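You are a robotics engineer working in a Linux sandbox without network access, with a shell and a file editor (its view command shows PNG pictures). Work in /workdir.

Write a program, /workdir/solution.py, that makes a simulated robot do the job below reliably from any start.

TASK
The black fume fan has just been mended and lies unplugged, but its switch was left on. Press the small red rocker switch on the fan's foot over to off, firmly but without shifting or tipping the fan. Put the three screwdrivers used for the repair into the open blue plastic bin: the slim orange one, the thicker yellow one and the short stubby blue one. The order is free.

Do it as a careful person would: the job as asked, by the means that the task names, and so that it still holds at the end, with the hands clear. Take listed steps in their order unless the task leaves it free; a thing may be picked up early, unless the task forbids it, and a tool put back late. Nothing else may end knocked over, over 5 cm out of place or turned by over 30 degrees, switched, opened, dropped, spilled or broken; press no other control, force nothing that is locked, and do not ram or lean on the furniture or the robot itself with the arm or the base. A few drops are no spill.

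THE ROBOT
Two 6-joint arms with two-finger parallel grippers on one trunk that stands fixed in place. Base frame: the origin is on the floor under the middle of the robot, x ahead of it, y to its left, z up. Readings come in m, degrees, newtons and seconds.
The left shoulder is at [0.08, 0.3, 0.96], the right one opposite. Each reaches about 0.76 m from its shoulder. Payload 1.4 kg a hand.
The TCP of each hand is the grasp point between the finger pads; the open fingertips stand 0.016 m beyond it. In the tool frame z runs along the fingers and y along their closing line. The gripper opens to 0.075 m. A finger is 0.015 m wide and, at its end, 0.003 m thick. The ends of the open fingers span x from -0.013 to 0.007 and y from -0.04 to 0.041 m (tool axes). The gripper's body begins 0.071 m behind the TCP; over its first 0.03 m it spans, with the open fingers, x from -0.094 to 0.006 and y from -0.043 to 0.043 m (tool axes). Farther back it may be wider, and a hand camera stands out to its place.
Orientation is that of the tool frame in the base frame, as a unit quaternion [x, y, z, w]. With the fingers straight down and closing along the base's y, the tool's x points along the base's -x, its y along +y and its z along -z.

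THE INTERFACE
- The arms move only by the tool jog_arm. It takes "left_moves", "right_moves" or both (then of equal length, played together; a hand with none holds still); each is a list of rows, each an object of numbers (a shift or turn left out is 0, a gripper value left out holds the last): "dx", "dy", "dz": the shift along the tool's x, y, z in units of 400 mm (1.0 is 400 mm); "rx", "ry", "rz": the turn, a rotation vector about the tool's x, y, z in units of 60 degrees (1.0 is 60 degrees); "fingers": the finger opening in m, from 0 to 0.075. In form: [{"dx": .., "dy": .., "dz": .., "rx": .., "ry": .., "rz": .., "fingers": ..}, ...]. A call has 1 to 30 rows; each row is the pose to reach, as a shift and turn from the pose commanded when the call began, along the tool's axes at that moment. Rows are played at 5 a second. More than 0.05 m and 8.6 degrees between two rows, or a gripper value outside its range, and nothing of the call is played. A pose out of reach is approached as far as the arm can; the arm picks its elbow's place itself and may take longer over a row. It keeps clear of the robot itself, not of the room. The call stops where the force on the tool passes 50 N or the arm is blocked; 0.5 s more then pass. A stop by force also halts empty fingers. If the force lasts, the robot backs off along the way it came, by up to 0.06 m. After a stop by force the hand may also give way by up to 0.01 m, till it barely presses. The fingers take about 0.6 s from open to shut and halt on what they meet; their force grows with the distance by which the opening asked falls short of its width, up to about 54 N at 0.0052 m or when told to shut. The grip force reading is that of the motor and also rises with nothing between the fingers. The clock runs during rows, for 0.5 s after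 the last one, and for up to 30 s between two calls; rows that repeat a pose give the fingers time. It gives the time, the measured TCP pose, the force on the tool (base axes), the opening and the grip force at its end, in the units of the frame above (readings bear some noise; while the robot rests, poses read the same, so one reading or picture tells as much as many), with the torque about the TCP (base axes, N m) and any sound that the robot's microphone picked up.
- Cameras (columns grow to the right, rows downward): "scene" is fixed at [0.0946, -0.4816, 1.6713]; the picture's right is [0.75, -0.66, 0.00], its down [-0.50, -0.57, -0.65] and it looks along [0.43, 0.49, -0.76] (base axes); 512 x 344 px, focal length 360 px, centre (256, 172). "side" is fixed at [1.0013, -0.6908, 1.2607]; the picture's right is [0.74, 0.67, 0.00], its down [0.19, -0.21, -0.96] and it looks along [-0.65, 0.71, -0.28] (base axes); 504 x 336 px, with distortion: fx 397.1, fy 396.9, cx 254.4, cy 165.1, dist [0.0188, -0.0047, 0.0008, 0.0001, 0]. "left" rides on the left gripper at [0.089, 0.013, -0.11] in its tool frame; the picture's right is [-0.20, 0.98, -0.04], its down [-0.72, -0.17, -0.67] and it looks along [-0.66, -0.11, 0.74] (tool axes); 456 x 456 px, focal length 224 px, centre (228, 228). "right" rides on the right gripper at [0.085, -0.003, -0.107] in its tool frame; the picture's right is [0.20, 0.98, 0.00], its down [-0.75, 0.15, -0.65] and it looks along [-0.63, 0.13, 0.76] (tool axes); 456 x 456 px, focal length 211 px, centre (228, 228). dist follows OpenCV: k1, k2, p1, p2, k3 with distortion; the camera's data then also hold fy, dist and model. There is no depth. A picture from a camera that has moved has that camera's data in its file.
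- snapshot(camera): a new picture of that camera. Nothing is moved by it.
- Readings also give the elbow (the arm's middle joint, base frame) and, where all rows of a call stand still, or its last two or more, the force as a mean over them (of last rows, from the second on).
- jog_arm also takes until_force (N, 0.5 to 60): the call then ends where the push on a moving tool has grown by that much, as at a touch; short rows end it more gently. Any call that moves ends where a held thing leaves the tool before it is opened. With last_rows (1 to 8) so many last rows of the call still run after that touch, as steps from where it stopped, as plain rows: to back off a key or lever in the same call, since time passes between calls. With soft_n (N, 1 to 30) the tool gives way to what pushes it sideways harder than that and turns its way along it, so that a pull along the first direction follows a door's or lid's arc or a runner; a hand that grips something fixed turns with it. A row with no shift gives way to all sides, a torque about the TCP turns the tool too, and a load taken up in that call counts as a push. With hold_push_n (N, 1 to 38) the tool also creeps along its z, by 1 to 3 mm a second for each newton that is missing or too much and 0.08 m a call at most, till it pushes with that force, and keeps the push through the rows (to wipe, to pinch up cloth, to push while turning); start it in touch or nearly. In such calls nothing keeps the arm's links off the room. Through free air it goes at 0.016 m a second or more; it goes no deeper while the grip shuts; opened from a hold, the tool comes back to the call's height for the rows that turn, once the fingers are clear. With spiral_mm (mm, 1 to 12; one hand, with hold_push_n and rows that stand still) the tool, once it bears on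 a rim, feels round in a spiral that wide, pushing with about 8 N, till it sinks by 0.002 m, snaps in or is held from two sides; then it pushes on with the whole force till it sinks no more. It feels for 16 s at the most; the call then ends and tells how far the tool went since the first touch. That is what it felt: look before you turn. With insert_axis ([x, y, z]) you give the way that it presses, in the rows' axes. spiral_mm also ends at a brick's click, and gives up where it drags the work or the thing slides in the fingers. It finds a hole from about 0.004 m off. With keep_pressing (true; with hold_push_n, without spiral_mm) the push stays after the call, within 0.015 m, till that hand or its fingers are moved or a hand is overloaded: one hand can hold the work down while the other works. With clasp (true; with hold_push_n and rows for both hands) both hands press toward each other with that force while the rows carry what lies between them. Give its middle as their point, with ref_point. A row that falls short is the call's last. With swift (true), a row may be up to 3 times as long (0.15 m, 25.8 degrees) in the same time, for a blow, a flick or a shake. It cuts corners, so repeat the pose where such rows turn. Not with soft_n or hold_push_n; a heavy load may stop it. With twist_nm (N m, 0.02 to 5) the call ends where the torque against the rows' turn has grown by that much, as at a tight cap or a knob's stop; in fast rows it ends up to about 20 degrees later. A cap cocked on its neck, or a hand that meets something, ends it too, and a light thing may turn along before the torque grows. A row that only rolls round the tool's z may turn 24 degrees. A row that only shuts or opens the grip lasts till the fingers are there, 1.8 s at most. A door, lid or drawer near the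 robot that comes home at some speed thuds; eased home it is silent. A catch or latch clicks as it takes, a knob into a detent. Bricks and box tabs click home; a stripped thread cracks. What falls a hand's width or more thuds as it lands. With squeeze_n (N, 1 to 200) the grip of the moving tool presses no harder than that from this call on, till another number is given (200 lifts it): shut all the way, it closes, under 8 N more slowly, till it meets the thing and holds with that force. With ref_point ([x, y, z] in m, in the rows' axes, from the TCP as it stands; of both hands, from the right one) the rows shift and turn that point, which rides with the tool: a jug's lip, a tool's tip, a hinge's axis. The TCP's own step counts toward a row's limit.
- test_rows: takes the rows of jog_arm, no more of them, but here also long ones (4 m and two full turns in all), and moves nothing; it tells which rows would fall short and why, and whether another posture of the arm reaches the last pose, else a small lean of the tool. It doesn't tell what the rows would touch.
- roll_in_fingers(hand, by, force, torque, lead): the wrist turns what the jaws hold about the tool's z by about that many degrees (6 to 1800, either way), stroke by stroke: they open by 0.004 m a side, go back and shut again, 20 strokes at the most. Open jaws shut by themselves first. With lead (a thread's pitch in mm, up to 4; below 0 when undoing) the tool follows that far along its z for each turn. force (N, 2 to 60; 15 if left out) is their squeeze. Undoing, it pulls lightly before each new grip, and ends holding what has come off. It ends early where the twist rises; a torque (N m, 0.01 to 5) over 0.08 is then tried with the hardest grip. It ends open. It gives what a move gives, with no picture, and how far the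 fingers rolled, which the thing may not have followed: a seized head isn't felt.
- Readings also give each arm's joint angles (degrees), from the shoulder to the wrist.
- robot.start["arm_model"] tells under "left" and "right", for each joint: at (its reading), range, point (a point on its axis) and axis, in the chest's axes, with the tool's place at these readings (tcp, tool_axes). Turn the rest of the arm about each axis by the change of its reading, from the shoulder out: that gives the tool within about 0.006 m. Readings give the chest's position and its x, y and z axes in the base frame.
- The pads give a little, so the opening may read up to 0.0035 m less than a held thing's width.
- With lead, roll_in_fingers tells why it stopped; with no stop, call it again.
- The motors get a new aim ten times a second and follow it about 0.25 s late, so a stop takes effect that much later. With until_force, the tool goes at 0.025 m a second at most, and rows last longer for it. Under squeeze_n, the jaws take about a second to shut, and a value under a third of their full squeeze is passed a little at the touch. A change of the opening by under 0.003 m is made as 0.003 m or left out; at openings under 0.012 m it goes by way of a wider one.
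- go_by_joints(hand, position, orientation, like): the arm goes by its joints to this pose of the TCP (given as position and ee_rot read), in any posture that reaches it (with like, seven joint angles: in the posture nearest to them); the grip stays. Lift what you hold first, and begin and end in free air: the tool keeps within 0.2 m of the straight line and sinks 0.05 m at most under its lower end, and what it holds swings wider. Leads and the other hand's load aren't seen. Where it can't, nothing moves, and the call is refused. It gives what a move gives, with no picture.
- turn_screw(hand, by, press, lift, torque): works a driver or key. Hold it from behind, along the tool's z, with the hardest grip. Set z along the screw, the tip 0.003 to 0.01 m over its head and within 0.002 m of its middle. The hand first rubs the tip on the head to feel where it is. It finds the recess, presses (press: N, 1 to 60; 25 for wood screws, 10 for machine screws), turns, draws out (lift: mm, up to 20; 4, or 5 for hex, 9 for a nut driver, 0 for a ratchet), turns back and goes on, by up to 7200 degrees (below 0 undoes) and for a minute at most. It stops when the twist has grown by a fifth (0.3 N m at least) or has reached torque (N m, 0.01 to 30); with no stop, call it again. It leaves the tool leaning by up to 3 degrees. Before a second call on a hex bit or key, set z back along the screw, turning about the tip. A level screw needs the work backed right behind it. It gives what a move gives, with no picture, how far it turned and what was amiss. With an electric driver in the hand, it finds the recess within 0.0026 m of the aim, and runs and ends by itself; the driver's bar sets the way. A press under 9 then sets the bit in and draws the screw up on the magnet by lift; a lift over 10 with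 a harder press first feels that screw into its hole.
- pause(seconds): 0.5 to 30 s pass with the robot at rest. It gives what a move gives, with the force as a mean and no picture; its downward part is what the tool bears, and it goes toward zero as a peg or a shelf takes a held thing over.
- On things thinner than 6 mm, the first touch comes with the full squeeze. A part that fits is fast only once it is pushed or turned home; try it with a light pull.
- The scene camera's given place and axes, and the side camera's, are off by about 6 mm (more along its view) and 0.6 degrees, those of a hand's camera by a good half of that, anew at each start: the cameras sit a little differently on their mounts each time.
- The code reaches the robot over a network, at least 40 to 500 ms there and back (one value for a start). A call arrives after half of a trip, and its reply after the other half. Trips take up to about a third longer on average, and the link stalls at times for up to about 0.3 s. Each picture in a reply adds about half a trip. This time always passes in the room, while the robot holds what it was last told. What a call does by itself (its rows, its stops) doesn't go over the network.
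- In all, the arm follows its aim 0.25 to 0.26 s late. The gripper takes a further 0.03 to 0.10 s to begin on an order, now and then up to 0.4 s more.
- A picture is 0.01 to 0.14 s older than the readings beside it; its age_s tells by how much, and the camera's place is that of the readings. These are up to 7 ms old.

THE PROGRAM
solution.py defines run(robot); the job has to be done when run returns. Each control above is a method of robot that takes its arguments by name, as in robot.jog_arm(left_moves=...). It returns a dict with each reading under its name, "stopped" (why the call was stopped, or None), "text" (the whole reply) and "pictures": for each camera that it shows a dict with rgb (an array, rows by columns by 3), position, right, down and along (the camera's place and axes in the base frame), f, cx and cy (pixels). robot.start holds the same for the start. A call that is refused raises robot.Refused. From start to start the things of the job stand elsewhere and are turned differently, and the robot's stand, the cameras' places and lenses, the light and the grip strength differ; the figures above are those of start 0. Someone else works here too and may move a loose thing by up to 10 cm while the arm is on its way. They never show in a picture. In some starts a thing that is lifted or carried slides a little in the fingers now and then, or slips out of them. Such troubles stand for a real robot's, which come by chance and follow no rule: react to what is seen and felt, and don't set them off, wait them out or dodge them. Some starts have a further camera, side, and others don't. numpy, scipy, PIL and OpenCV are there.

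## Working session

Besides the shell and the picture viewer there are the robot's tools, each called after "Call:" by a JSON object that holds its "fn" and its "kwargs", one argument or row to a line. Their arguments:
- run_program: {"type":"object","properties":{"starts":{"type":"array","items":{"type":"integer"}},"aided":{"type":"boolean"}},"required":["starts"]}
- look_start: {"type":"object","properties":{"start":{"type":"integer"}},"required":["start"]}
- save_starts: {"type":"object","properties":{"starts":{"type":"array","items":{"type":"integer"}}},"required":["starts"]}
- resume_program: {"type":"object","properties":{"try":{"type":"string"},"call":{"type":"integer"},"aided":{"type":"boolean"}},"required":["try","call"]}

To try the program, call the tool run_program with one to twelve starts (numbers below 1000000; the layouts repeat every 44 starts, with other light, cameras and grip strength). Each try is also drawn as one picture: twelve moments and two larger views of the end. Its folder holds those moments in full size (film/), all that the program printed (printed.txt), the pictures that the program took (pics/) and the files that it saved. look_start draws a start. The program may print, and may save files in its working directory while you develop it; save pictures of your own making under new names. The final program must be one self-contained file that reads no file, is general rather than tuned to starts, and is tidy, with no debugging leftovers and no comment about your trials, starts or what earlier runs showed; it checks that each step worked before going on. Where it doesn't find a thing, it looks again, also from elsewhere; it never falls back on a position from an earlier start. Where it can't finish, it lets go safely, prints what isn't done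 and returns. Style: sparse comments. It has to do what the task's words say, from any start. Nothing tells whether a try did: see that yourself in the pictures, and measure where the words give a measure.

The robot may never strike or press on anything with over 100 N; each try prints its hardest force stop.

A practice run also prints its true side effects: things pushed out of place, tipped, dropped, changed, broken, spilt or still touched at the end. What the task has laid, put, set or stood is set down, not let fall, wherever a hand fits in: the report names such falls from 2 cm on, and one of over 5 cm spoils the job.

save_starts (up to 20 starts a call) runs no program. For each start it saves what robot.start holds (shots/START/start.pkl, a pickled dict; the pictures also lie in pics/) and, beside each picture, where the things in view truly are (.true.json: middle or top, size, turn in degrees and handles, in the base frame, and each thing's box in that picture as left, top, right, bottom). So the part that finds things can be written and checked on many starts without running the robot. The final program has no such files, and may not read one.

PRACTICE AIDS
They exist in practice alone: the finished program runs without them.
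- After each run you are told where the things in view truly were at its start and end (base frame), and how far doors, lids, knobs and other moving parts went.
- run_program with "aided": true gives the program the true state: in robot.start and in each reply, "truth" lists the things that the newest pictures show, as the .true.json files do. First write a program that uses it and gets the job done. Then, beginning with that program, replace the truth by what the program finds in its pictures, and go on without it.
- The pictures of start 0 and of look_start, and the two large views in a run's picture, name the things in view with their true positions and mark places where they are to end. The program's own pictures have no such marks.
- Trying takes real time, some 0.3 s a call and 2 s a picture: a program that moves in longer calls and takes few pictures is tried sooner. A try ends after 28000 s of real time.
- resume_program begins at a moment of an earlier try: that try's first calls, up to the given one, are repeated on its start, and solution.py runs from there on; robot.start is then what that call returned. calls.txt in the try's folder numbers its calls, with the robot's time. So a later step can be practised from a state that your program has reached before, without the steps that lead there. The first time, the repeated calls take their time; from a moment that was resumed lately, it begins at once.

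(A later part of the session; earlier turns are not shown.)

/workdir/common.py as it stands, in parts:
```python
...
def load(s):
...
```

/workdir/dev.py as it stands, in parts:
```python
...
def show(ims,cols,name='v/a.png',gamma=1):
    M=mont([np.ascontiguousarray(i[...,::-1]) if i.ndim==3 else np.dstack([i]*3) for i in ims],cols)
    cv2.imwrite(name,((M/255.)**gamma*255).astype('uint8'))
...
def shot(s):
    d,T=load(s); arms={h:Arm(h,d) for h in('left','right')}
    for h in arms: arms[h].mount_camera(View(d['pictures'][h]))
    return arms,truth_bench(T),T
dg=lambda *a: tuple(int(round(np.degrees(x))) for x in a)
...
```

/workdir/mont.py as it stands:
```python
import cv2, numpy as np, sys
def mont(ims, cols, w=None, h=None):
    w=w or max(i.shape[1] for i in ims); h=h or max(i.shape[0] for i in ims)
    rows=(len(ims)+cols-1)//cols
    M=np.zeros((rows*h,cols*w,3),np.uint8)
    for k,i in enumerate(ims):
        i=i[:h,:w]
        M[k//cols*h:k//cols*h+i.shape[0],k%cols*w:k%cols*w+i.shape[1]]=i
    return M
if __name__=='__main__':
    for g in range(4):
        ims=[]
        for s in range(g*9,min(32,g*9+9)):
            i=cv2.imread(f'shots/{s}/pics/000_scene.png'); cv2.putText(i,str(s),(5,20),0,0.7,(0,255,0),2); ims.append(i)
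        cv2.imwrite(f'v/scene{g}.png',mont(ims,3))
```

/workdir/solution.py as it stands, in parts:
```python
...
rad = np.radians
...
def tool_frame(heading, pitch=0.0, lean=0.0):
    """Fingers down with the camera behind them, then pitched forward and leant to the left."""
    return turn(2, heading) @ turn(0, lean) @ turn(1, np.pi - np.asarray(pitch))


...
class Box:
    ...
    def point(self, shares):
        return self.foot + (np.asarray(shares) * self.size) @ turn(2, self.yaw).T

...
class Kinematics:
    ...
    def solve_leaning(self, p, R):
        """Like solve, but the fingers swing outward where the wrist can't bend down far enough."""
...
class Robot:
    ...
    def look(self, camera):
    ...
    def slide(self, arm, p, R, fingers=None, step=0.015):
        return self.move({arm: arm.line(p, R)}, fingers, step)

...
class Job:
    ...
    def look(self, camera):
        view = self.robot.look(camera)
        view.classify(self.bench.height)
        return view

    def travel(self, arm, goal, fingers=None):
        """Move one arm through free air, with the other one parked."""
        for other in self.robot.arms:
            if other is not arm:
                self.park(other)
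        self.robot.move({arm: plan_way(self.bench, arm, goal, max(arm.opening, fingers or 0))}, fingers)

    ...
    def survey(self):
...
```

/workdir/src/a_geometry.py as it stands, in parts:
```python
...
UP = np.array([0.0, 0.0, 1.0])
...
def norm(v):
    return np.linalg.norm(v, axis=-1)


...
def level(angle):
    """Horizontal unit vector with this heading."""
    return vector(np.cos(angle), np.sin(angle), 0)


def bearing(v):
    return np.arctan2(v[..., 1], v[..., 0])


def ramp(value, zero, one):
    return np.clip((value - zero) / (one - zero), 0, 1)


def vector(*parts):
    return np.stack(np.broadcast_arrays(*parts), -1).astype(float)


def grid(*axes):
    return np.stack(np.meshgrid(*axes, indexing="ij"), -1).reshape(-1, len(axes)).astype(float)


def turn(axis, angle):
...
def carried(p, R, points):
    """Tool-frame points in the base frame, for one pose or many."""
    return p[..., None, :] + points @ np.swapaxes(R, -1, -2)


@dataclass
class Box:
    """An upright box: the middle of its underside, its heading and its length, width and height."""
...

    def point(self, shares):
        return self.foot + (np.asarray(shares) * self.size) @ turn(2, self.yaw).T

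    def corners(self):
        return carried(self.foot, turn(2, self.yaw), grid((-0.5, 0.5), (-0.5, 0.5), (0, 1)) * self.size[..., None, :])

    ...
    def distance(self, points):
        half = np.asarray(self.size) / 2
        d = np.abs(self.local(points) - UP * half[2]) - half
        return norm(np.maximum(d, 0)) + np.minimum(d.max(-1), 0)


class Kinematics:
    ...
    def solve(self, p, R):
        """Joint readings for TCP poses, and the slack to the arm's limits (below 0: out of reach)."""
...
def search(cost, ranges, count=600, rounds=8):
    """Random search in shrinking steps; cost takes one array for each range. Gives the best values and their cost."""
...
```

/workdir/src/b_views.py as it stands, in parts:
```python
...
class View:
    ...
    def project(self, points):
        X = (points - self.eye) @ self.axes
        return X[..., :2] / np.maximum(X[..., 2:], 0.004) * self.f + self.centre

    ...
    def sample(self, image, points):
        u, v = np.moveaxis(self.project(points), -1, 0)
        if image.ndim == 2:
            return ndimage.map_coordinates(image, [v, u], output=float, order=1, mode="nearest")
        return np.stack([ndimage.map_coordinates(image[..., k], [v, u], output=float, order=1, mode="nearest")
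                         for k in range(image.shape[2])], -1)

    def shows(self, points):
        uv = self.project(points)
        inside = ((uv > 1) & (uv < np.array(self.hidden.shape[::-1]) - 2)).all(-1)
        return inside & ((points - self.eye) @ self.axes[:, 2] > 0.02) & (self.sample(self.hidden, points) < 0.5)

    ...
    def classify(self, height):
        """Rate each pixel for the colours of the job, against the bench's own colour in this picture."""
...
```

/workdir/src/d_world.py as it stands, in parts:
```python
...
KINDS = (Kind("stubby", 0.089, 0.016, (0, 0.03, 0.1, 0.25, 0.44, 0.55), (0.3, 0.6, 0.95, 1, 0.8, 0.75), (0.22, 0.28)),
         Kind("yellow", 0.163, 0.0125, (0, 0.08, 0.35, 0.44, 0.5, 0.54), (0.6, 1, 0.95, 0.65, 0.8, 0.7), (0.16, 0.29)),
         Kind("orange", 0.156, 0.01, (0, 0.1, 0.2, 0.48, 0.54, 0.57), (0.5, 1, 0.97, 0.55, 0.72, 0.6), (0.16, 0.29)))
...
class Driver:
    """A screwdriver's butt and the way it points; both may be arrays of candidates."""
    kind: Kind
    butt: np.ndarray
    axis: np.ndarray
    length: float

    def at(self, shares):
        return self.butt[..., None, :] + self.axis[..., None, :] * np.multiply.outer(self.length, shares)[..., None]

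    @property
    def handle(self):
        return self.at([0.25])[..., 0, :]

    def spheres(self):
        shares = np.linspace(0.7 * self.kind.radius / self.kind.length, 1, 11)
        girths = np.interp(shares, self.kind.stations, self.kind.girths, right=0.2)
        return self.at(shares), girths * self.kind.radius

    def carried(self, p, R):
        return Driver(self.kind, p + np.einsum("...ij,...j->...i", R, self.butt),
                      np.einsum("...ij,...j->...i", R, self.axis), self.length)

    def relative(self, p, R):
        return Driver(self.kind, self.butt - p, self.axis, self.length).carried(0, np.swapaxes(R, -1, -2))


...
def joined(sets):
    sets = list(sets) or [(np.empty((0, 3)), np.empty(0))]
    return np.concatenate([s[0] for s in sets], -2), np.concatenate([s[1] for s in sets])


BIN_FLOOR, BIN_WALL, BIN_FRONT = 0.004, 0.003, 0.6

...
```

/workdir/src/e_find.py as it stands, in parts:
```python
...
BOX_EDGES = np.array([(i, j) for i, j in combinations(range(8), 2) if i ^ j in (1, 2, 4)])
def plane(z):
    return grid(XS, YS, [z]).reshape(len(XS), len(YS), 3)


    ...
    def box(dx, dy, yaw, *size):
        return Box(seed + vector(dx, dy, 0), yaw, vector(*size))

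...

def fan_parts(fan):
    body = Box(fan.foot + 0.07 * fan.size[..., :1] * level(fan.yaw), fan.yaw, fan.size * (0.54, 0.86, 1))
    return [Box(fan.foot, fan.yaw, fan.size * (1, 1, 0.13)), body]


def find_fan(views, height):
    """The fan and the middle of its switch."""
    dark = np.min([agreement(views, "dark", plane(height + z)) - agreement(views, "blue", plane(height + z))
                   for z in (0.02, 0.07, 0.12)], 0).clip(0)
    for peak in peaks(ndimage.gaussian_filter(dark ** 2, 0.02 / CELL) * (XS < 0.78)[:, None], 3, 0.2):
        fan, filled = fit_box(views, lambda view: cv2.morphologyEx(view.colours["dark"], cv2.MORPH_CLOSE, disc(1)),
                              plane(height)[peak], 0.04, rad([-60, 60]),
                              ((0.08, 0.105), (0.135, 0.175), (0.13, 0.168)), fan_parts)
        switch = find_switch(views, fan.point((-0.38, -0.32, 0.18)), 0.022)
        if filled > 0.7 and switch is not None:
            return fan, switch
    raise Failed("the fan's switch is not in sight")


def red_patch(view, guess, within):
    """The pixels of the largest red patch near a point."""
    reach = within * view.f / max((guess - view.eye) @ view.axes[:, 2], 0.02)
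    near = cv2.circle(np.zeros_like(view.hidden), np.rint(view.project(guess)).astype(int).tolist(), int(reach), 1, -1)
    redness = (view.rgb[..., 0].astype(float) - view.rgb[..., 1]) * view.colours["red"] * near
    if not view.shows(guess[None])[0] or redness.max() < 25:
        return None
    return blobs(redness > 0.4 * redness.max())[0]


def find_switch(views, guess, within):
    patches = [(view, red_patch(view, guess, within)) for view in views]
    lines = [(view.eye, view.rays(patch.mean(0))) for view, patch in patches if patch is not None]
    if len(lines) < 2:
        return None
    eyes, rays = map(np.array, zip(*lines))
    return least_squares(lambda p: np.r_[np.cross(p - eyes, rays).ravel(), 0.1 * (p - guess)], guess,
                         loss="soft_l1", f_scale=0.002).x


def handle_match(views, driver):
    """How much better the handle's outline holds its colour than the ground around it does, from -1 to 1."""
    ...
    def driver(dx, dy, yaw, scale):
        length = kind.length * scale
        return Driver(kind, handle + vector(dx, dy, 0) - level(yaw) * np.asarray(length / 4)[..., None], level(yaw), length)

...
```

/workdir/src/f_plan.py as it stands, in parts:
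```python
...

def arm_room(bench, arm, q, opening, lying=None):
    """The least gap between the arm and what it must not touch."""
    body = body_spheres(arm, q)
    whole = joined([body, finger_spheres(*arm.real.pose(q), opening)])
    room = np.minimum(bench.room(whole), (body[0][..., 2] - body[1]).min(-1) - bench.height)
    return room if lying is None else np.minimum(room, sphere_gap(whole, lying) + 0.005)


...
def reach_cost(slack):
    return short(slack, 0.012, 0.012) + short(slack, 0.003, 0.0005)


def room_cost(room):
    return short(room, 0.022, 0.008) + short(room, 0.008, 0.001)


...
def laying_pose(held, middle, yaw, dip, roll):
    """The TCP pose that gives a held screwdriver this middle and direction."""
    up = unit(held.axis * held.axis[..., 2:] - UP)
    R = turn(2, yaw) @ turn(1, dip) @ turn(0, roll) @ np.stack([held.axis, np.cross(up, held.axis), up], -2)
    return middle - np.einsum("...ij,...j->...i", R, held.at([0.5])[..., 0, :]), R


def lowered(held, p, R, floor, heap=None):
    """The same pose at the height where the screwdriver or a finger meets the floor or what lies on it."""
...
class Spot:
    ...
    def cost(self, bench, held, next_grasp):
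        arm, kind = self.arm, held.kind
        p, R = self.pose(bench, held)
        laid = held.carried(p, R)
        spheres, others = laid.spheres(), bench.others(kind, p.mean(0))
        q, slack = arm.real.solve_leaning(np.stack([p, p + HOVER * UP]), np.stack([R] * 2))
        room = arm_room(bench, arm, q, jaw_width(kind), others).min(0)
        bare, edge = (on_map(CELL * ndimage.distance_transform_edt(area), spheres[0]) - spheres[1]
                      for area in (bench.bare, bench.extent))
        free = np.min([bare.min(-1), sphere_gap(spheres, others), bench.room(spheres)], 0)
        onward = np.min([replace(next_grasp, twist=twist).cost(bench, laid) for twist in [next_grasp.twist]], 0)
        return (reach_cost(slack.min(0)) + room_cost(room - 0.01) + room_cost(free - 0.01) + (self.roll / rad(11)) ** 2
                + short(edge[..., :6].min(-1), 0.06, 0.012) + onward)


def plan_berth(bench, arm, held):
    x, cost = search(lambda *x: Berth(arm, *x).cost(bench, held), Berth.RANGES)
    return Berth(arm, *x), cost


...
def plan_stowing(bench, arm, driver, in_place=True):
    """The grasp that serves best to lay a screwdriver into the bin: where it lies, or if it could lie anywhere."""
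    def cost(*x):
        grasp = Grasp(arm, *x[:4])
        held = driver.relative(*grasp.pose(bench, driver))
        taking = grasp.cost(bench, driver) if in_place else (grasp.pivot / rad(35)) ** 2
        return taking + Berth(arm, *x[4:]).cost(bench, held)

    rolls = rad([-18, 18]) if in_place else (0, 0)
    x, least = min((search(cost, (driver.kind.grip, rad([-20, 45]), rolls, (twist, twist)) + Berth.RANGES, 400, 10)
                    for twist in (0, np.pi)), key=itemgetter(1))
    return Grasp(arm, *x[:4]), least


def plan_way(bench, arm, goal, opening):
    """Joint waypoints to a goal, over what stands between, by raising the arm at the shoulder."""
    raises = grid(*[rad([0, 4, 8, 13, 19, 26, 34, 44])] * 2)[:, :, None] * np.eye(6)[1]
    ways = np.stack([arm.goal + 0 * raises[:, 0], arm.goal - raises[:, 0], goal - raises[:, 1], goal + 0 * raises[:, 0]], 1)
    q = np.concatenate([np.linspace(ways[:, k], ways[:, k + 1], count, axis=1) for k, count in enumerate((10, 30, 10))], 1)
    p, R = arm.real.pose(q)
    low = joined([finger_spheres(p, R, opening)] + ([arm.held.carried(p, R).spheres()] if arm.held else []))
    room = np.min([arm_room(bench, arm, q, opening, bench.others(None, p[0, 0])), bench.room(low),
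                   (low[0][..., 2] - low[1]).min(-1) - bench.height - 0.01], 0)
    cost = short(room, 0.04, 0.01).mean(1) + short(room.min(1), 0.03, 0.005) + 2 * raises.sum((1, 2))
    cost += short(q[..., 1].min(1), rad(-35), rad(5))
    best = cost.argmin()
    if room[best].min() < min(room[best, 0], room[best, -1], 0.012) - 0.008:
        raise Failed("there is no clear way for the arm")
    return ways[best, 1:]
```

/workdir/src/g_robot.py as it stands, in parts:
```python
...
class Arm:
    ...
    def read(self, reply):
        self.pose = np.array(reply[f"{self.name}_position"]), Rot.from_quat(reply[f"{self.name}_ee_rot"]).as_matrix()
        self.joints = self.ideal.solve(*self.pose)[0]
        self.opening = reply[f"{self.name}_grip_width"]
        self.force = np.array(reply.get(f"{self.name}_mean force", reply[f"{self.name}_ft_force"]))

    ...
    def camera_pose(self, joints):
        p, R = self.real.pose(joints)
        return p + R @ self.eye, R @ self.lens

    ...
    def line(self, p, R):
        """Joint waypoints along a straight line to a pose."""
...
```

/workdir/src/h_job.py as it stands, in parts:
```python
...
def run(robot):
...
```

Call:
{"fn": "run_program", "kwargs": {
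  "starts": [3],
  "aided": true
}}

```text
start 3: the program ran to its end; ended at 149 s after 85 calls; force stops 0; side effects: flat screwdriver was let fall 5 cm into its place; picture: runs/008_start3/film.png
truly, at the start (base frame, m): fume fan switch middle [0.564, 0.163, 0.824], turned to 12.0 degrees (shut -12.0, open 12.0); fume fan middle [0.606, 0.204, 0.87], turned -101.0 degrees; flat screwdriver middle [0.734, 0.055, 0.805], turned 58.0 degrees; knob bin middle [0.548, -0.244, 0.856], turned -179.0 degrees; stubby screwdriver middle [0.51, -0.003, 0.813], turned 112.0 degrees; cross-head screwdriver middle [0.673, -0.08, 0.812], turned 0.0 degrees; barrel knob middle [0.514, -0.174, 0.808], turned -85.0 degrees; skirted knob middle [0.543, -0.178, 0.809], turned -132.0 degrees; fan rotor middle [0.606, 0.204, 0.876], turned to 0.0 degrees (shut 0.0, open 360.0); dome knob middle [0.584, -0.183, 0.811], turned -179.0 degrees; fume fan cord middle [0.649, 0.298, 0.822]; fume fan plug middle [0.654, 0.336, 0.816], turned -88.0 degrees; roll of copper tape middle [0.766, 0.198, 0.823], turned -90.0 degrees; black test lead middle [0.779, -0.11, 0.831]; red test lead middle [0.81, -0.175, 0.841]
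truly, at the end (base frame, m): fume fan switch middle [0.564, 0.163, 0.824], turned to 12.0 degrees (shut -12.0, open 12.0); fume fan middle [0.606, 0.204, 0.87], turned -101.0 degrees; flat screwdriver middle [0.524, -0.023, 0.815], turned -104.0 degrees; knob bin middle [0.548, -0.248, 0.856], turned -180.0 degrees; stubby screwdriver middle [0.557, -0.018, 0.807], turned 166.0 degrees; cross-head screwdriver middle [0.534, -0.204, 0.842], turned 104.0 degrees; dome knob middle [0.524, -0.255, 0.811], turned 152.0 degrees; barrel knob middle [0.539, -0.216, 0.808], turned 7.0 degrees; barrel knob middle [0.515, -0.176, 0.808], turned -86.0 degrees; barrel knob middle [0.581, -0.256, 0.808], turned 102.0 degrees; skirted knob middle [0.544, -0.18, 0.809], turned -133.0 degrees; fan rotor middle [0.606, 0.204, 0.876], turned to 0.0 degrees (shut 0.0, open 360.0); skirted knob middle [0.582, -0.222, 0.809], turned -39.0 degrees
truly, parts that move: fume fan switch turns from -12 (shut) to 12 (open) degrees: 12 at the start, 12 to 12 on the way, 12 at the end; fan rotor turns from 0 (shut) to 360 (open) degrees: 0 at the start, 0 to 0 on the way, 0 at the end; range dial turns from 0 (shut) to 240 (open) degrees: 0 at the start, 0 to 0 on the way, 0 at the end
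the stubby screwdriver is not where it was
the yellow screwdriver is not in the hand
```

```bash
cd /workdir && wc -l src/*.py; cat runs/008_start3/dev.txt; ls runs/008_start3 runs/008_start3/pics | head -60; tail -5 runs/008_start3/calls.txt | cut -c1-200
```

```text
  182 src/a_geometry.py
  120 src/b_views.py
   96 src/c_calibrate.py
  108 src/d_world.py
  224 src/e_find.py
  209 src/f_plan.py
  121 src/g_robot.py
  137 src/h_job.py
 1197 total
[20] stubby direct 1.2 (5, 7, 180) ideal 0.6 (7, 0)
[23]   close 0.26 [ 13.8 -25. ] (-11,)
[23] yellow direct 3.3 (39, -4, 0) ideal 0.8 (5, 180)
[23]   relay right 0.8 0.16 (31, 0, 0)
[26]   close 0.82 [ 4.  -1.3] (1,)
[28]   touch 0.008 [-2.6 -0.9 10. ] [-12.1  -4.9   3.7]
[30]   grip 26.5 rise 2.0 [1.8 0.7 1.1]
[32]   spot 2.9 0.51 -0.02 (93, 4)
[37]   down [ 0.9  1.7 24.3] [ 6.   0.9 10.4] 26.5
[41] yellow direct 3.5 (14, 0, 0) ideal 3.0 (-5, 0)
[44]   close 0.79 [-5.1 -5.4] (-2,)
[46]   touch 0.008 [10.6  1.3 34.4] [ 3.   0.9 12.8]
[48]   grip 0.0 rise 26.4 [ 0.7 -0.8  2. ]
[50] orange direct 3299.5 (45, -18, 0) ideal 0.7 (12, 180)
[50]   relay right 7.2 0.16 (53, -17, -13)
[53]   close 0.99 [4.8 0. ] (-2,)
[55]   touch 0.008 [ 4.8 -2.3 14.3] [-8.9 -4.8  4. ]
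[57]   grip 17.2 rise 6.3 [ 3.9 -2.9 -2.1]
[59]   spot 8.8 0.54 -0.07 (-34, 1)
[63]   down [10.7  3.4 31. ] [0.4 0.3 4.6] 17.2
[65]     !! right hand out of reach, approached as far as the arm can row 1 (row 1: the arm can't take that pose from this posture; short by 0.0 m and 4.0 degrees)
[67] orange direct 1.4 (7, -5, 180) ideal 0.8 (-2, 0)
[71]   close 0.99 [4.8 9.3] (-22,)
[73]   touch 0.008 [-6.1 -7.2 16. ] [ 0.2  0.5 17.2]
[75]   grip 23.0 rise 8.0 [-2.7 -6.4 -0.7]
[77]   berth 0.5 -0.2 -0.0 (180, 0, 1)
[80]   down [-3.3 -5.9 19.1] [-6.8 -1.3 15.9] 20.6
runs/008_start3:
calls.txt
dev.txt
film
film.png
looks.pkl
pics
printed.txt
solution.py

runs/008_start3/pics:
000_left.json
000_left.png
000_right.json
000_right.png
000_scene.json
000_scene.png
000_side.json
000_side.png
002_left.json
002_left.png
003_right.json
003_right.png
004_scene.json
004_scene.png
005_side.json
005_side.png
007_left.json
007_left.png
008_right.json
008_right.png
011_right.json
011_right.png
013_right.json
013_right.png
016_left.json
016_left.png
017_right.json
017_right.png
019_left.json
019_left.png
022_left.json
022_left.png
027_right.json
027_right.png
031_right.json
031_right.png
038_right.json
038_right.png
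043_right.json
043_right.png
045_right.json
045_right.png
049_right.json
049_right.png
053_right.json
053_right.png
060_right.json
060_right.png
064_right.json
81 140.6 s snapshot
82 142.2 s jog_arm
83 145.2 s jog_arm
84 145.3 s snapshot
85 149.3 s jog_arm
```

View /workdir/runs/008_start3/film.png

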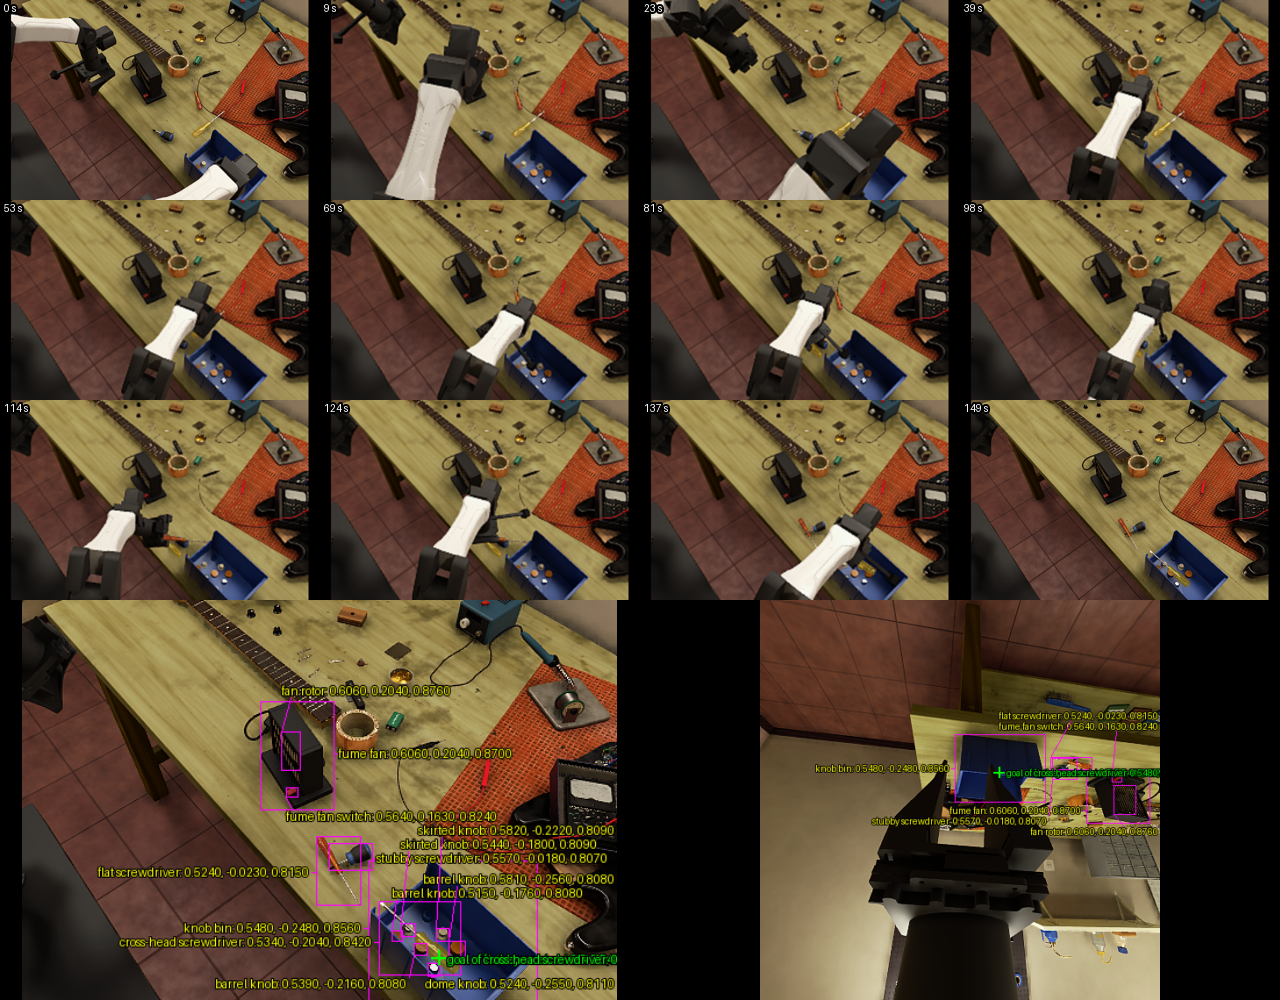

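```bash
cd /workdir && cat >> dev.py <<'E'
KN={k.name:k for k in KINDS}
def unplain(o):
    if isinstance(o,tuple) and len(o)==3 and isinstance(o[0],str) and o[0]=='@':
        c=globals()[o[1]]; x=c.__new__(c); x.__dict__.update(unplain(o[2]))
        if c is View: x.log=np.log(cv2.GaussianBlur(x.rgb.astype(np.float32),(0,0),0.6)+10)
        return x
    if isinstance(o,str) and o[:1]=='@': return KN[o[1:]]
    if isinstance(o,dict): return {unplain(k):unplain(v) for k,v in o.items()}
    if isinstance(o,list): return [unplain(v) for v in o]
    return o
def looks(run,pred=lambda l:'survey' not in l['tag']):
    out=[]
    for l in pickle.load(open((run if '/' in run else f'/workdir/runs/{run}')+'/looks.pkl','rb')):
        if pred(l):
            l=unplain(l); l['T']={t['name']:t for t in l['truth'] or []}; l['run']=run.split('/')[-1]
            if l['bench']: l['view'].classify(l['bench'].height)
            out.append(l)
    return out
def full(v,txt='',n=342,boxes=(),lines=(),img=None,pts=()):
    im=(((v.rgb/255.)**.7*255) if img is None else np.dstack([img,img,np.maximum(img,v.hidden*.5)])*255).astype('uint8')
    pr=lambda P:v.project(P).clip(-3000,3000).round().astype(np.int32)
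    for b,col in zip(boxes,[(0,255,0),(255,0,0),(255,255,0)]): cv2.polylines(im,list(pr(b.corners())[BOX_EDGES]),False,col)
    for l,col in zip(lines,[(0,255,0),(255,0,255),(0,255,255)]*3): cv2.polylines(im,[pr(l)],False,col); [cv2.circle(im,p.tolist(),3,col) for p in pr(l)]
    for p in pts: cv2.circle(im,pr(p).tolist(),3,(0,255,0),-1)
    if v.arm: im=im[::-1,::-1]
    im=cv2.resize(im,(n,n*im.shape[0]//im.shape[1]),interpolation=cv2.INTER_AREA); cv2.putText(im,txt,(2,14),0,.5,(255,255,255)); return im
E
cat > lk.py <<'E'
from dev import *
a,b=(int(sys.argv[2]),int(sys.argv[3])) if len(sys.argv)>3 else (0,9999)
ims=[]
for l in looks(sys.argv[1],lambda l:'survey' not in l['tag'] and a<=l['n']<=b):
    v=l['view']; B=l['bench']; D=list(B.lying.values())+list(B.stowed.values())
    if v.arm and v.arm.held: D.append(v.arm.held.carried(v.tcp,v.tool))
    ims.append(full(v,f"{l['n']} {l['tag']}",300,[B.bin],[d.at([0,d.kind.stations[-1],1]) for d in D]))
show(ims,min(5,len(ims)))
E
python lk.py 008_start3
```

```text
(no output)
```

View /workdir/v/a.png

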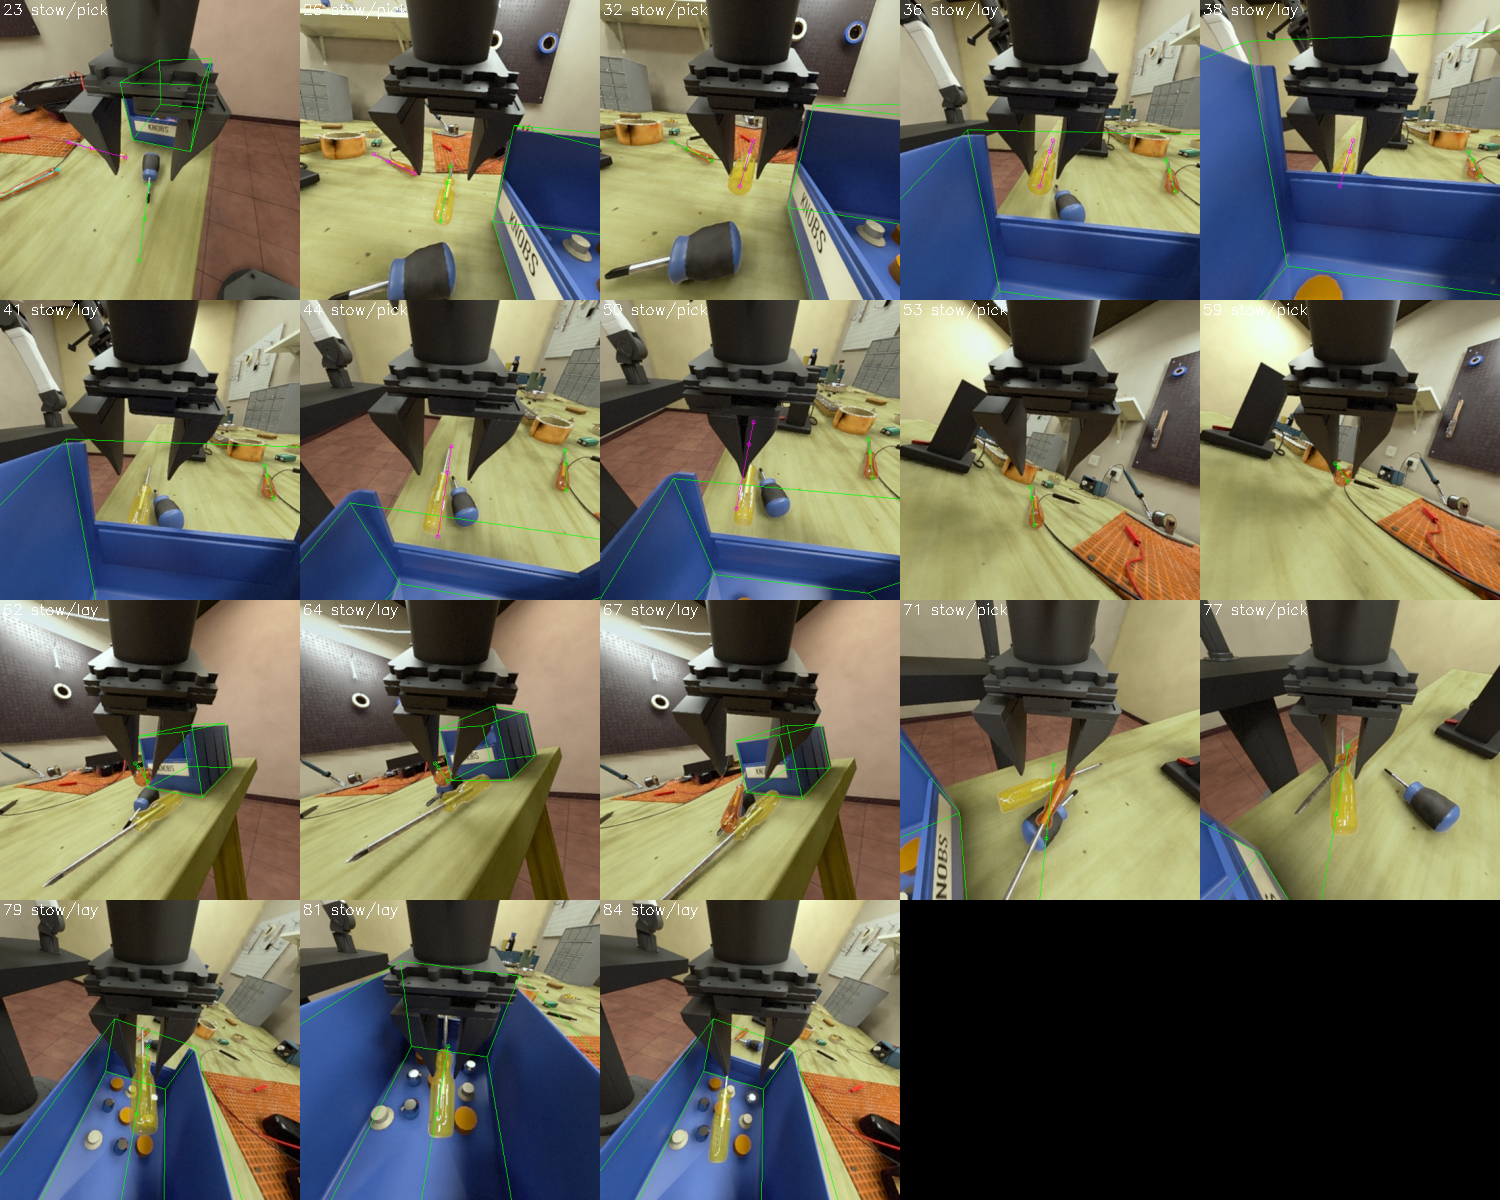

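```bash
cd /workdir && cat >> solution.py <<'E'

def _run(robot):
    job = Job(robot); job.survey(); b = job.bench; r = job.robot; a = r.right
    R = tool_frame(b.bin.yaw, rad(-5))
    P = lambda x, y, z: b.bin.point(np.array([x, y, z]) / b.bin.size)
    job.travel(a, a.real.solve_leaning(P(-.04, 0, .17), R)[0])
    for y in (0, .012, -.012):
        r.slide(a, P(-.04, y, .06), R); r.slide(a, P(-.035, y, .034), R, 0.03); r.slide(a, P(.012, -y, .034), R, .07); r.slide(a, P(.012, -y, .06), R, 0)
    r.slide(a, P(-.02, 0, .18), R); job.look('right')
E
```

```text
(no output)
```

Call:
{"fn": "run_program", "kwargs": {
  "starts": [3],
  "aided": true
}}

```text
start 3: the program ran to its end; ended at 60 s after 35 calls; force stops 0; side effects: dome knob tipped; skirted knob tipped; picture: runs/009_start3/film.png
truly, at the start (base frame, m): fume fan switch middle [0.564, 0.163, 0.824], turned to 12.0 degrees (shut -12.0, open 12.0); fume fan middle [0.606, 0.204, 0.87], turned -101.0 degrees; flat screwdriver middle [0.734, 0.055, 0.805], turned 58.0 degrees; knob bin middle [0.548, -0.244, 0.856], turned -179.0 degrees; stubby screwdriver middle [0.51, -0.003, 0.813], turned 112.0 degrees; cross-head screwdriver middle [0.673, -0.08, 0.812], turned 0.0 degrees; barrel knob middle [0.514, -0.174, 0.808], turned -85.0 degrees; skirted knob middle [0.543, -0.178, 0.809], turned -132.0 degrees; fan rotor middle [0.606, 0.204, 0.876], turned to 0.0 degrees (shut 0.0, open 360.0); dome knob middle [0.584, -0.183, 0.811], turned -179.0 degrees; fume fan cord middle [0.649, 0.298, 0.822]; fume fan plug middle [0.654, 0.336, 0.816], turned -88.0 degrees; roll of copper tape middle [0.766, 0.198, 0.823], turned -90.0 degrees; black test lead middle [0.779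, -0.11, 0.831]; red test lead middle [0.81, -0.175, 0.841]
truly, at the end (base frame, m): fume fan switch middle [0.564, 0.163, 0.824], turned to 12.0 degrees (shut -12.0, open 12.0); fume fan middle [0.606, 0.204, 0.87], turned -101.0 degrees; flat screwdriver middle [0.734, 0.055, 0.805], turned 58.0 degrees; knob bin middle [0.544, -0.225, 0.856], turned -178.0 degrees; stubby screwdriver middle [0.51, -0.003, 0.813], turned 112.0 degrees; cross-head screwdriver middle [0.673, -0.08, 0.812], turned 0.0 degrees; dome knob middle [0.555, -0.265, 0.811], turned 79.0 degrees; skirted knob middle [0.523, -0.248, 0.811], turned -66.0 degrees; barrel knob middle [0.579, -0.218, 0.808], turned 103.0 degrees; barrel knob middle [0.545, -0.206, 0.808], turned 10.0 degrees; dome knob middle [0.513, -0.199, 0.811], turned 57.0 degrees; skirted knob middle [0.581, -0.195, 0.809], turned -34.0 degrees; dome knob middle [0.582, -0.166, 0.811], turned -178.0 degrees; skirted knob middle [0.541, -0.161, 0.809], turned -131.0 degrees; barrel knob middle [0.512, -0.158, 0.808], turned -84.0 degrees; red test lead middle [0.81, -0.175, 0.841]
truly, parts that move: fume fan switch turns from -12 (shut) to 12 (open) degrees: 12 at the start, 12 to 12 on the way, 12 at the end; fan rotor turns from 0 (shut) to 360 (open) degrees: 0 at the start, 0 to 0 on the way, 0 at the end; range dial turns from 0 (shut) to 240 (open) degrees: 0 at the start, 0 to 0 on the way, 0 at the end
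```

```bash
cd /workdir && python - <<'E'
s=open('/workdir/src/d_world.py').read()
a=s.index('BIN_FLOOR, BIN_WALL')
s=s[:a]+'''def fan_parts(fan):
    body = Box(fan.foot + 0.07 * fan.size[..., :1] * level(fan.yaw), fan.yaw, fan.size * (0.54, 0.86, 1))
    return [Box(fan.foot, fan.yaw, fan.size * (1, 1, 0.13)), body]


BIN_FLOOR, BIN_WALL, BIN_FRONT = 0.004, 0.003, 0.6
KNOB_RADIUS = 0.012


@dataclass
class Bench:
    """The x axes of bin and fan point to the low front wall and into the grille; the bin's content is in its frame."""
    height: float
    bin: Box = None
    fan: Box = None
    switch: np.ndarray = None
    extent: np.ndarray = None
    bare: np.ndarray = None
    clutter: np.ndarray = None
    knobs: np.ndarray = None
    lying: dict = field(default_factory=dict)
    stowed: dict = field(default_factory=dict)

    def bin_inside(self, points):
        """How far points are inside the bin's walls."""
        return (self.bin.size[:2] / 2 - BIN_WALL - np.abs(self.bin.local(points)[..., :2])).min(-1)

    def bin_sight(self, eye, points):
        """How far the lines from an eye to points in the bin keep inside its rim."""
        share = (self.height + self.bin.size[2] - points[..., 2:]) / (eye - points)[..., 2:]
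        return self.bin_inside(points + np.minimum(share, 1) * (eye - points))

    def wall_distance(self, points):
        x, y, z = np.moveaxis(self.bin.local(points), -1, 0)
        length, width, height = self.bin.size
        end, side = np.abs(x) - (length - BIN_WALL) / 2, np.abs(y) - (width - BIN_WALL) / 2
        to_side = side ** 2 + np.maximum(end, 0) ** 2 + np.maximum(z - height, 0) ** 2
        to_end = end ** 2 + np.maximum(side, 0) ** 2 + np.maximum(z - height * np.where(x > 0, BIN_FRONT, 1), 0) ** 2
        return np.sqrt(np.minimum(to_side, to_end)) - BIN_WALL / 2

    def solids(self):
        return [box.corners() for box in [self.bin] + fan_parts(self.fan)]

    def room(self, spheres, in_bin=False):
        """The least gap between spheres and the bin or the fan."""
        centres, radii = spheres
        if in_bin:
            return (self.wall_distance(centres) - radii).min(-1)
        return (np.min([box.distance(centres) for box in [self.bin] + fan_parts(self.fan)], 0) - radii).min(-1)

    def others(self, kind, near):
        """Spheres for the other screwdrivers, and for the clutter near a point."""
        clutter = self.clutter[np.argsort(norm(self.clutter - near))[:50]]
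        return joined([(clutter, np.full(len(clutter), 0.012))]
                      + [driver.spheres() for other, driver in self.lying.items() if other is not kind])

    def content(self):
        """Spheres for the knobs in the bin, and for the screwdrivers in it."""
        knobs = self.knobs, np.full(len(self.knobs), KNOB_RADIUS)
        return [(carried(*self.bin.frame, centres), radii)
                for centres, radii in (knobs, joined(driver.spheres() for driver in self.stowed.values()))]

    def note(self, driver):
        """Take down where a screwdriver lies; the bench under it counts as bare."""
        self.lying[driver.kind] = driver
        under = norm(plane(self.height)[..., None, :] - driver.spheres()[0]).min(-1) < 0.045
        self.bare = self.bare | (under & self.extent)
'''
open('/workdir/src/d_world.py','w').write(s)

s=open('/workdir/src/a_geometry.py').read()
s=s.replace('''    def point(self, shares):''','''    @property
    def frame(self):
        return self.foot, turn(2, self.yaw)

    def point(self, shares):''').replace("carried(self.foot, turn(2, self.yaw), grid","carried(*self.frame, grid")
open('/workdir/src/a_geometry.py','w').write(s)

s=open('/workdir/src/e_find.py').read()
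a=s.index('def fan_parts'); b=s.index('def find_fan')
s=s[:a]+s[b:]
s+='''

def find_knobs(views, bench):
    """The middles of the small things in the bin, in its frame."""
    step = 0.002
    xs, ys = (np.arange(-half, half, step) for half in bench.bin.size[:2] / 2 - BIN_WALL - 0.008)
    local = grid(xs, ys, [BIN_FLOOR + 0.01]).reshape(len(xs), len(ys), 3)
    points = carried(*bench.bin.frame, local)
    odd = seen = 0
    for view in views:
        shown = view.shows(points) & (bench.bin_sight(view.eye, points) > 0.002)
        tone = view.sample(view.log, points)
        contrast = norm(tone - ndimage.median_filter(tone, (21, 21, 1), mode="mirror"))
        odd += shown * np.maximum(1 - view.sample(view.colours["blue"], points), ramp(contrast, 0.2, 0.5))
        seen += shown
    score = ndimage.gaussian_filter(odd / np.maximum(seen, 1), 0.006 / step)
    find_knobs.dbg = score  #DEV
    return local[(score > 0.25) & (score == ndimage.maximum_filter(score, 15))]
'''
open('/workdir/src/e_find.py','w').write(s)

s=open('/workdir/src/f_plan.py').read()
s=s.replace('''def arm_room(bench, arm, q, opening, lying=None):''','''def arm_room(bench, arm, q, opening, lying=None, in_bin=False):''').replace("bench.room(whole)","bench.room(whole, in_bin)")
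a=s.index('@dataclass\nclass Berth'); b=s.index('@dataclass\nclass Spot')
s=s[:a]+'''def release_width(kind):
    return 2 * kind.radius + 0.01


@dataclass
class Berth:
    """A place in the bin."""
    arm: object
    along: float
    across: float
    yaw: float
    dip: float
    roll: float

    RANGES = (-1, 1), (-1, 1), rad([-120, 240]), rad([-25, 15]), rad([-40, 40])

    def pose(self, bench, held):
        extent = np.abs(level(self.yaw)[..., :2]) * (held.length / 2 - held.kind.radius) + held.kind.radius
        play = np.maximum(bench.bin.size[:2] / 2 - BIN_WALL - extent, 0) / bench.bin.size[:2]
        middle = bench.bin.point(vector(self.along * play[..., 0], self.across * play[..., 1], 0))
        p, R = laying_pose(held, middle, bench.bin.yaw + self.yaw, self.dip, self.roll)
        centres, radii = joined(bench.content())
        return lowered(held, p, R, bench.height + BIN_FLOOR, (centres - 0.005 * UP, radii + 0.005))

    def cost(self, bench, held):
        arm, kind = self.arm, held.kind
        p, R = self.pose(bench, held)
        laid = held.carried(p, R)
        centres, radii = laid.spheres()
        inside = (bench.bin_inside(centres) - radii).min(-1)
        q, slack = arm.real.solve(p, R)
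        above, slack_above = arm.real.solve_leaning(np.stack([p + 0.05 * UP, p + 0.14 * UP]), np.stack([R] * 2))
        room = arm_room(bench, arm, np.stack([q, above[0]]), release_width(kind), in_bin=True).min(0)
        fall = laid.handle[..., 2] - kind.radius - bench.height - BIN_FLOOR
        to_knobs = norm(centres[..., None, :2] - bench.content()[0][0][:, :2]).min(-1, initial=1) - KNOB_RADIUS - radii
        on_knobs = (ramp(to_knobs, 0.006, -0.008) * (radii / 0.008) ** 2).sum(-1)
        aside = np.abs(bench.bin.local(laid.handle)[..., 1]) / 0.045
        return (reach_cost(np.minimum(slack, slack_above.min(0))) + room_cost(room) + room_cost(inside + 0.009)
                + (fall / 0.012) ** 2 + on_knobs + (2 - len(bench.stowed)) * np.maximum(1 - aside, 0)
                + (self.roll / rad(40)) ** 2 + (self.dip / rad(25)) ** 2)


'''+s[b:]
s=s.replace("        onward = np.min([replace(next_grasp, twist=twist).cost(bench, laid) for twist in [next_grasp.twist]], 0)\n","").replace("+ onward)","+ next_grasp.cost(bench, laid))")
s=s.replace("rad([-20, 45])","rad([-25, 45])")
s=s.replace('def plan_way(','''def plan_look(bench, arm, side):
    """A posture from which the hand camera sees the bin's floor, looking to the left (1) or the right (-1)."""
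    points = bench.bin.point(grid((-0.42, 0, 0.42), (-0.4, 0.4), [0.1]))
    fingertip = (0.016 * UP - arm.eye) @ arm.lens

    def posture(dx, dy, z, heading, pitch, lean):
        outward = bearing(bench.bin.foot - arm.real.base)
        return arm.real.solve(bench.bin.foot + vector(dx, dy, z), tool_frame(outward + side * heading, pitch, -side * lean))

    def cost(*x):
        q, slack = posture(*x)
        eye, axes = arm.camera_pose(q)
        seen = (points - eye[:, None]) @ axes
        u, v = np.moveaxis(seen[..., :2] / np.maximum(seen[..., 2:], 0.01), -1, 0)
        hand = (fingertip[1] + 0.8 * np.abs(u * fingertip[2] - fingertip[0])) / fingertip[2]
        unseen = ramp(np.max([np.abs(u) - 0.95, -v - 0.95, v - hand], 0), -0.1, 0.4)
        unseen += ramp(bench.bin_sight(eye[:, None], points), 0.01, -0.04)
        return 20 * unseen.mean(-1) + reach_cost(slack - 0.005) + room_cost(arm_room(bench, arm, q, 0) - 0.025)

    ranges = (-0.2, 0.1), (-0.2, 0.2), (0.16, 0.3), rad([20, 115]), rad([-35, 25]), rad([-10, 45])
    return posture(*search(cost, ranges, 300)[0])[0]


def plan_way(''')
open('/workdir/src/f_plan.py','w').write(s)
E
cat >> dev.py <<'E'
KNOBS=np.array([(-17,35),(-18,-2),(-10,-33),(31,33),(23,1),(25,-35),(68,4),(73,33),(62,-37)])/1e3
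def top(W,n=2000,txt=''):
    im=np.full((320,480,3),255,np.uint8); pr=lambda p:(int(240+p[0]*n),int(160-p[1]*n))
    h=W.bin.size/2-BIN_WALL; cv2.rectangle(im,pr(-h),pr(h),(0,0,255))
    for k in W.knobs: cv2.circle(im,pr(k),int(.011*n),(120,120,120),-1)
    for k,d in W.stowed.items():
        col=dict(stubby=(0,0,160),yellow=(200,180,0),orange=(255,90,0))[k.name]; cv2.line(im,pr(d.butt),pr(d.at([1])[0]),col,2)
        for c,r in zip(*d.spheres()): cv2.circle(im,pr(c),int(r*n),col,2)
    im=cv2.resize(im,(240,160),interpolation=cv2.INTER_AREA); cv2.putText(im,txt,(2,12),0,.45,(0,0,0)); return im
E
cat > t11.py <<'E'
from dev import *
ims=[]
for s in map(int,sys.argv[1:]):
    arms,W,T=shot(s); a=arms['right']; W.knobs=np.c_[KNOBS*W.bin.size[:2]/(.213,.138),[.014]*9]; W.bin.size=W.bin.size-(.009,.006,0); W.clutter=np.empty((0,3))
    o=f'{s:2} '
    for k in (KINDS[1],KINDS[2],KINDS[0]):
        d=Driver(k,np.array([.5,0,W.height+k.radius]),level(0.),k.length)
        g,c=plan_stowing(W,a,d,False); held=d.relative(*g.pose(W,d)); b,c2=plan_berth(W,a,held); p,R=b.pose(W,held)
        L=W.stowed[k]=held.carried(p,R).relative(*W.bin.frame)
        o+=f'| {c:4.1f} {c2:4.1f} g{dg(g.pivot,g.twist)} b{dg(b.dip,b.roll)} f{(L.handle[2]-k.radius-.004)*1e3:.0f} r{arm_room(W,a,a.real.solve(p,R)[0],release_width(k),None,True)*1e3:.0f} '
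    print(o); ims.append(top(W,txt=str(s)))
show(ims,6)
E
time OMP_NUM_THREADS=1 python t11.py 0 1 2 3 4 5 6 7 8 9 10 12 16 18 20 25 27 29
```

```text
 0 |  5.3  5.3 g(5, 0) b(3, 10) f12 r15 |  3.8  3.9 g(6, 0) b(3, -11) f15 r15 |  9.2  9.2 g(7, 0) b(-2, 2) f33 r16 
 1 |  9.3  8.6 g(20, 180) b(5, -22) f17 r10 | 13.0 11.5 g(27, 0) b(2, -4) f28 r10 | 21.0 17.2 g(34, 0) b(9, -13) f48 r15 
 2 |  6.0  7.0 g(12, 0) b(-3, -12) f11 r13 |  4.2  4.3 g(-1, 0) b(-19, 12) f11 r13 |  7.5  7.1 g(24, 0) b(0, -17) f30 r15 
 3 |  5.8  5.6 g(-12, 0) b(-6, -15) f10 r17 |  3.9  3.5 g(-6, 0) b(-4, 7) f8 r12 |  5.8  5.8 g(2, 0) b(-9, -10) f24 r13 
 4 |  4.9  4.9 g(-4, 0) b(-2, 12) f9 r17 |  3.2  2.7 g(-15, 0) b(-8, -16) f9 r17 |  6.1  5.8 g(17, 0) b(-3, 14) f27 r18 
 5 | 10.5  9.0 g(33, 180) b(4, 14) f14 r9 |  4.9  4.4 g(9, 0) b(-1, 11) f12 r16 |  6.2  5.7 g(-4, 0) b(-15, 17) f21 r12 
 6 |  6.2  5.7 g(21, 180) b(4, 13) f13 r14 |  4.3  4.0 g(16, 180) b(5, -12) f15 r16 |  9.2  9.2 g(1, 0) b(-7, -9) f35 r18 
 7 |  5.1  3.9 g(39, 180) b(-7, 13) f6 r17 |  3.3  2.3 g(36, 180) b(-2, -13) f10 r18 |  6.1  5.7 g(8, 0) b(-4, 8) f28 r21 
 8 |  5.2  5.0 g(-17, 0) b(-2, 13) f11 r15 |  5.3  4.6 g(30, 180) b(-1, 11) f12 r15 |  5.1  5.1 g(-1, 0) b(-17, 8) f23 r14 
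 9 | 11.6 11.6 g(-9, 180) b(-2, 12) f14 r10 | 12.9 12.1 g(32, 0) b(-19, -7) f26 r9 | 11.2 15.6 g(45, 180) b(-19, 40) f41 r11 
10 | 12.4 23.0 g(-18, 180) b(-10, -34) f24 r7 | 17.3 16.4 g(-18, 180) b(-8, 37) f33 r7 | 22.2 17.5 g(39, 180) b(-6, -40) f44 r8 
12 |  5.3  4.5 g(-12, 0) b(-3, -14) f11 r15 |  8.1  8.0 g(0, 0) b(-5, 19) f19 r19 |  4.7  4.1 g(9, 0) b(-4, -5) f20 r13 
16 |  5.4  4.0 g(40, 180) b(0, 12) f9 r17 |  3.1  3.0 g(8, 0) b(0, 11) f10 r20 |  7.4  7.6 g(-3, 0) b(-11, -10) f31 r18 
18 |  4.0  4.0 g(-3, 0) b(-5, 12) f7 r17 |  2.2  2.1 g(-14, 0) b(-10, -15) f5 r18 |  4.4  4.3 g(11, 0) b(0, 9) f23 r17 
20 |  5.2  5.0 g(-15, 0) b(-6, -15) f10 r15 |  4.2  3.9 g(-13, 0) b(-4, 6) f8 r11 |  5.9  5.4 g(19, 0) b(1, -6) f26 r16 
25 |  6.5  5.7 g(-15, 0) b(-5, 12) f11 r14 |  4.6  4.9 g(18, 180) b(5, -13) f15 r12 |  8.6  8.7 g(12, 0) b(-3, 10) f33 r16 
27 |  6.2  7.3 g(2, 0) b(2, -13) f14 r14 |  4.2  4.5 g(-7, 0) b(-7, 8) f15 r13 |  8.5  8.7 g(4, 0) b(-4, 13) f33 r17 
29 |  7.6  8.0 g(11, 0) b(4, 9) f14 r12 |  6.2  6.6 g(14, 0) b(1, -16) f18 r11 | 11.6 11.3 g(14, 0) b(-3, -11) f37 r13 
real	0m36.152s
user	0m35.853s
sys	0m0.164s
```

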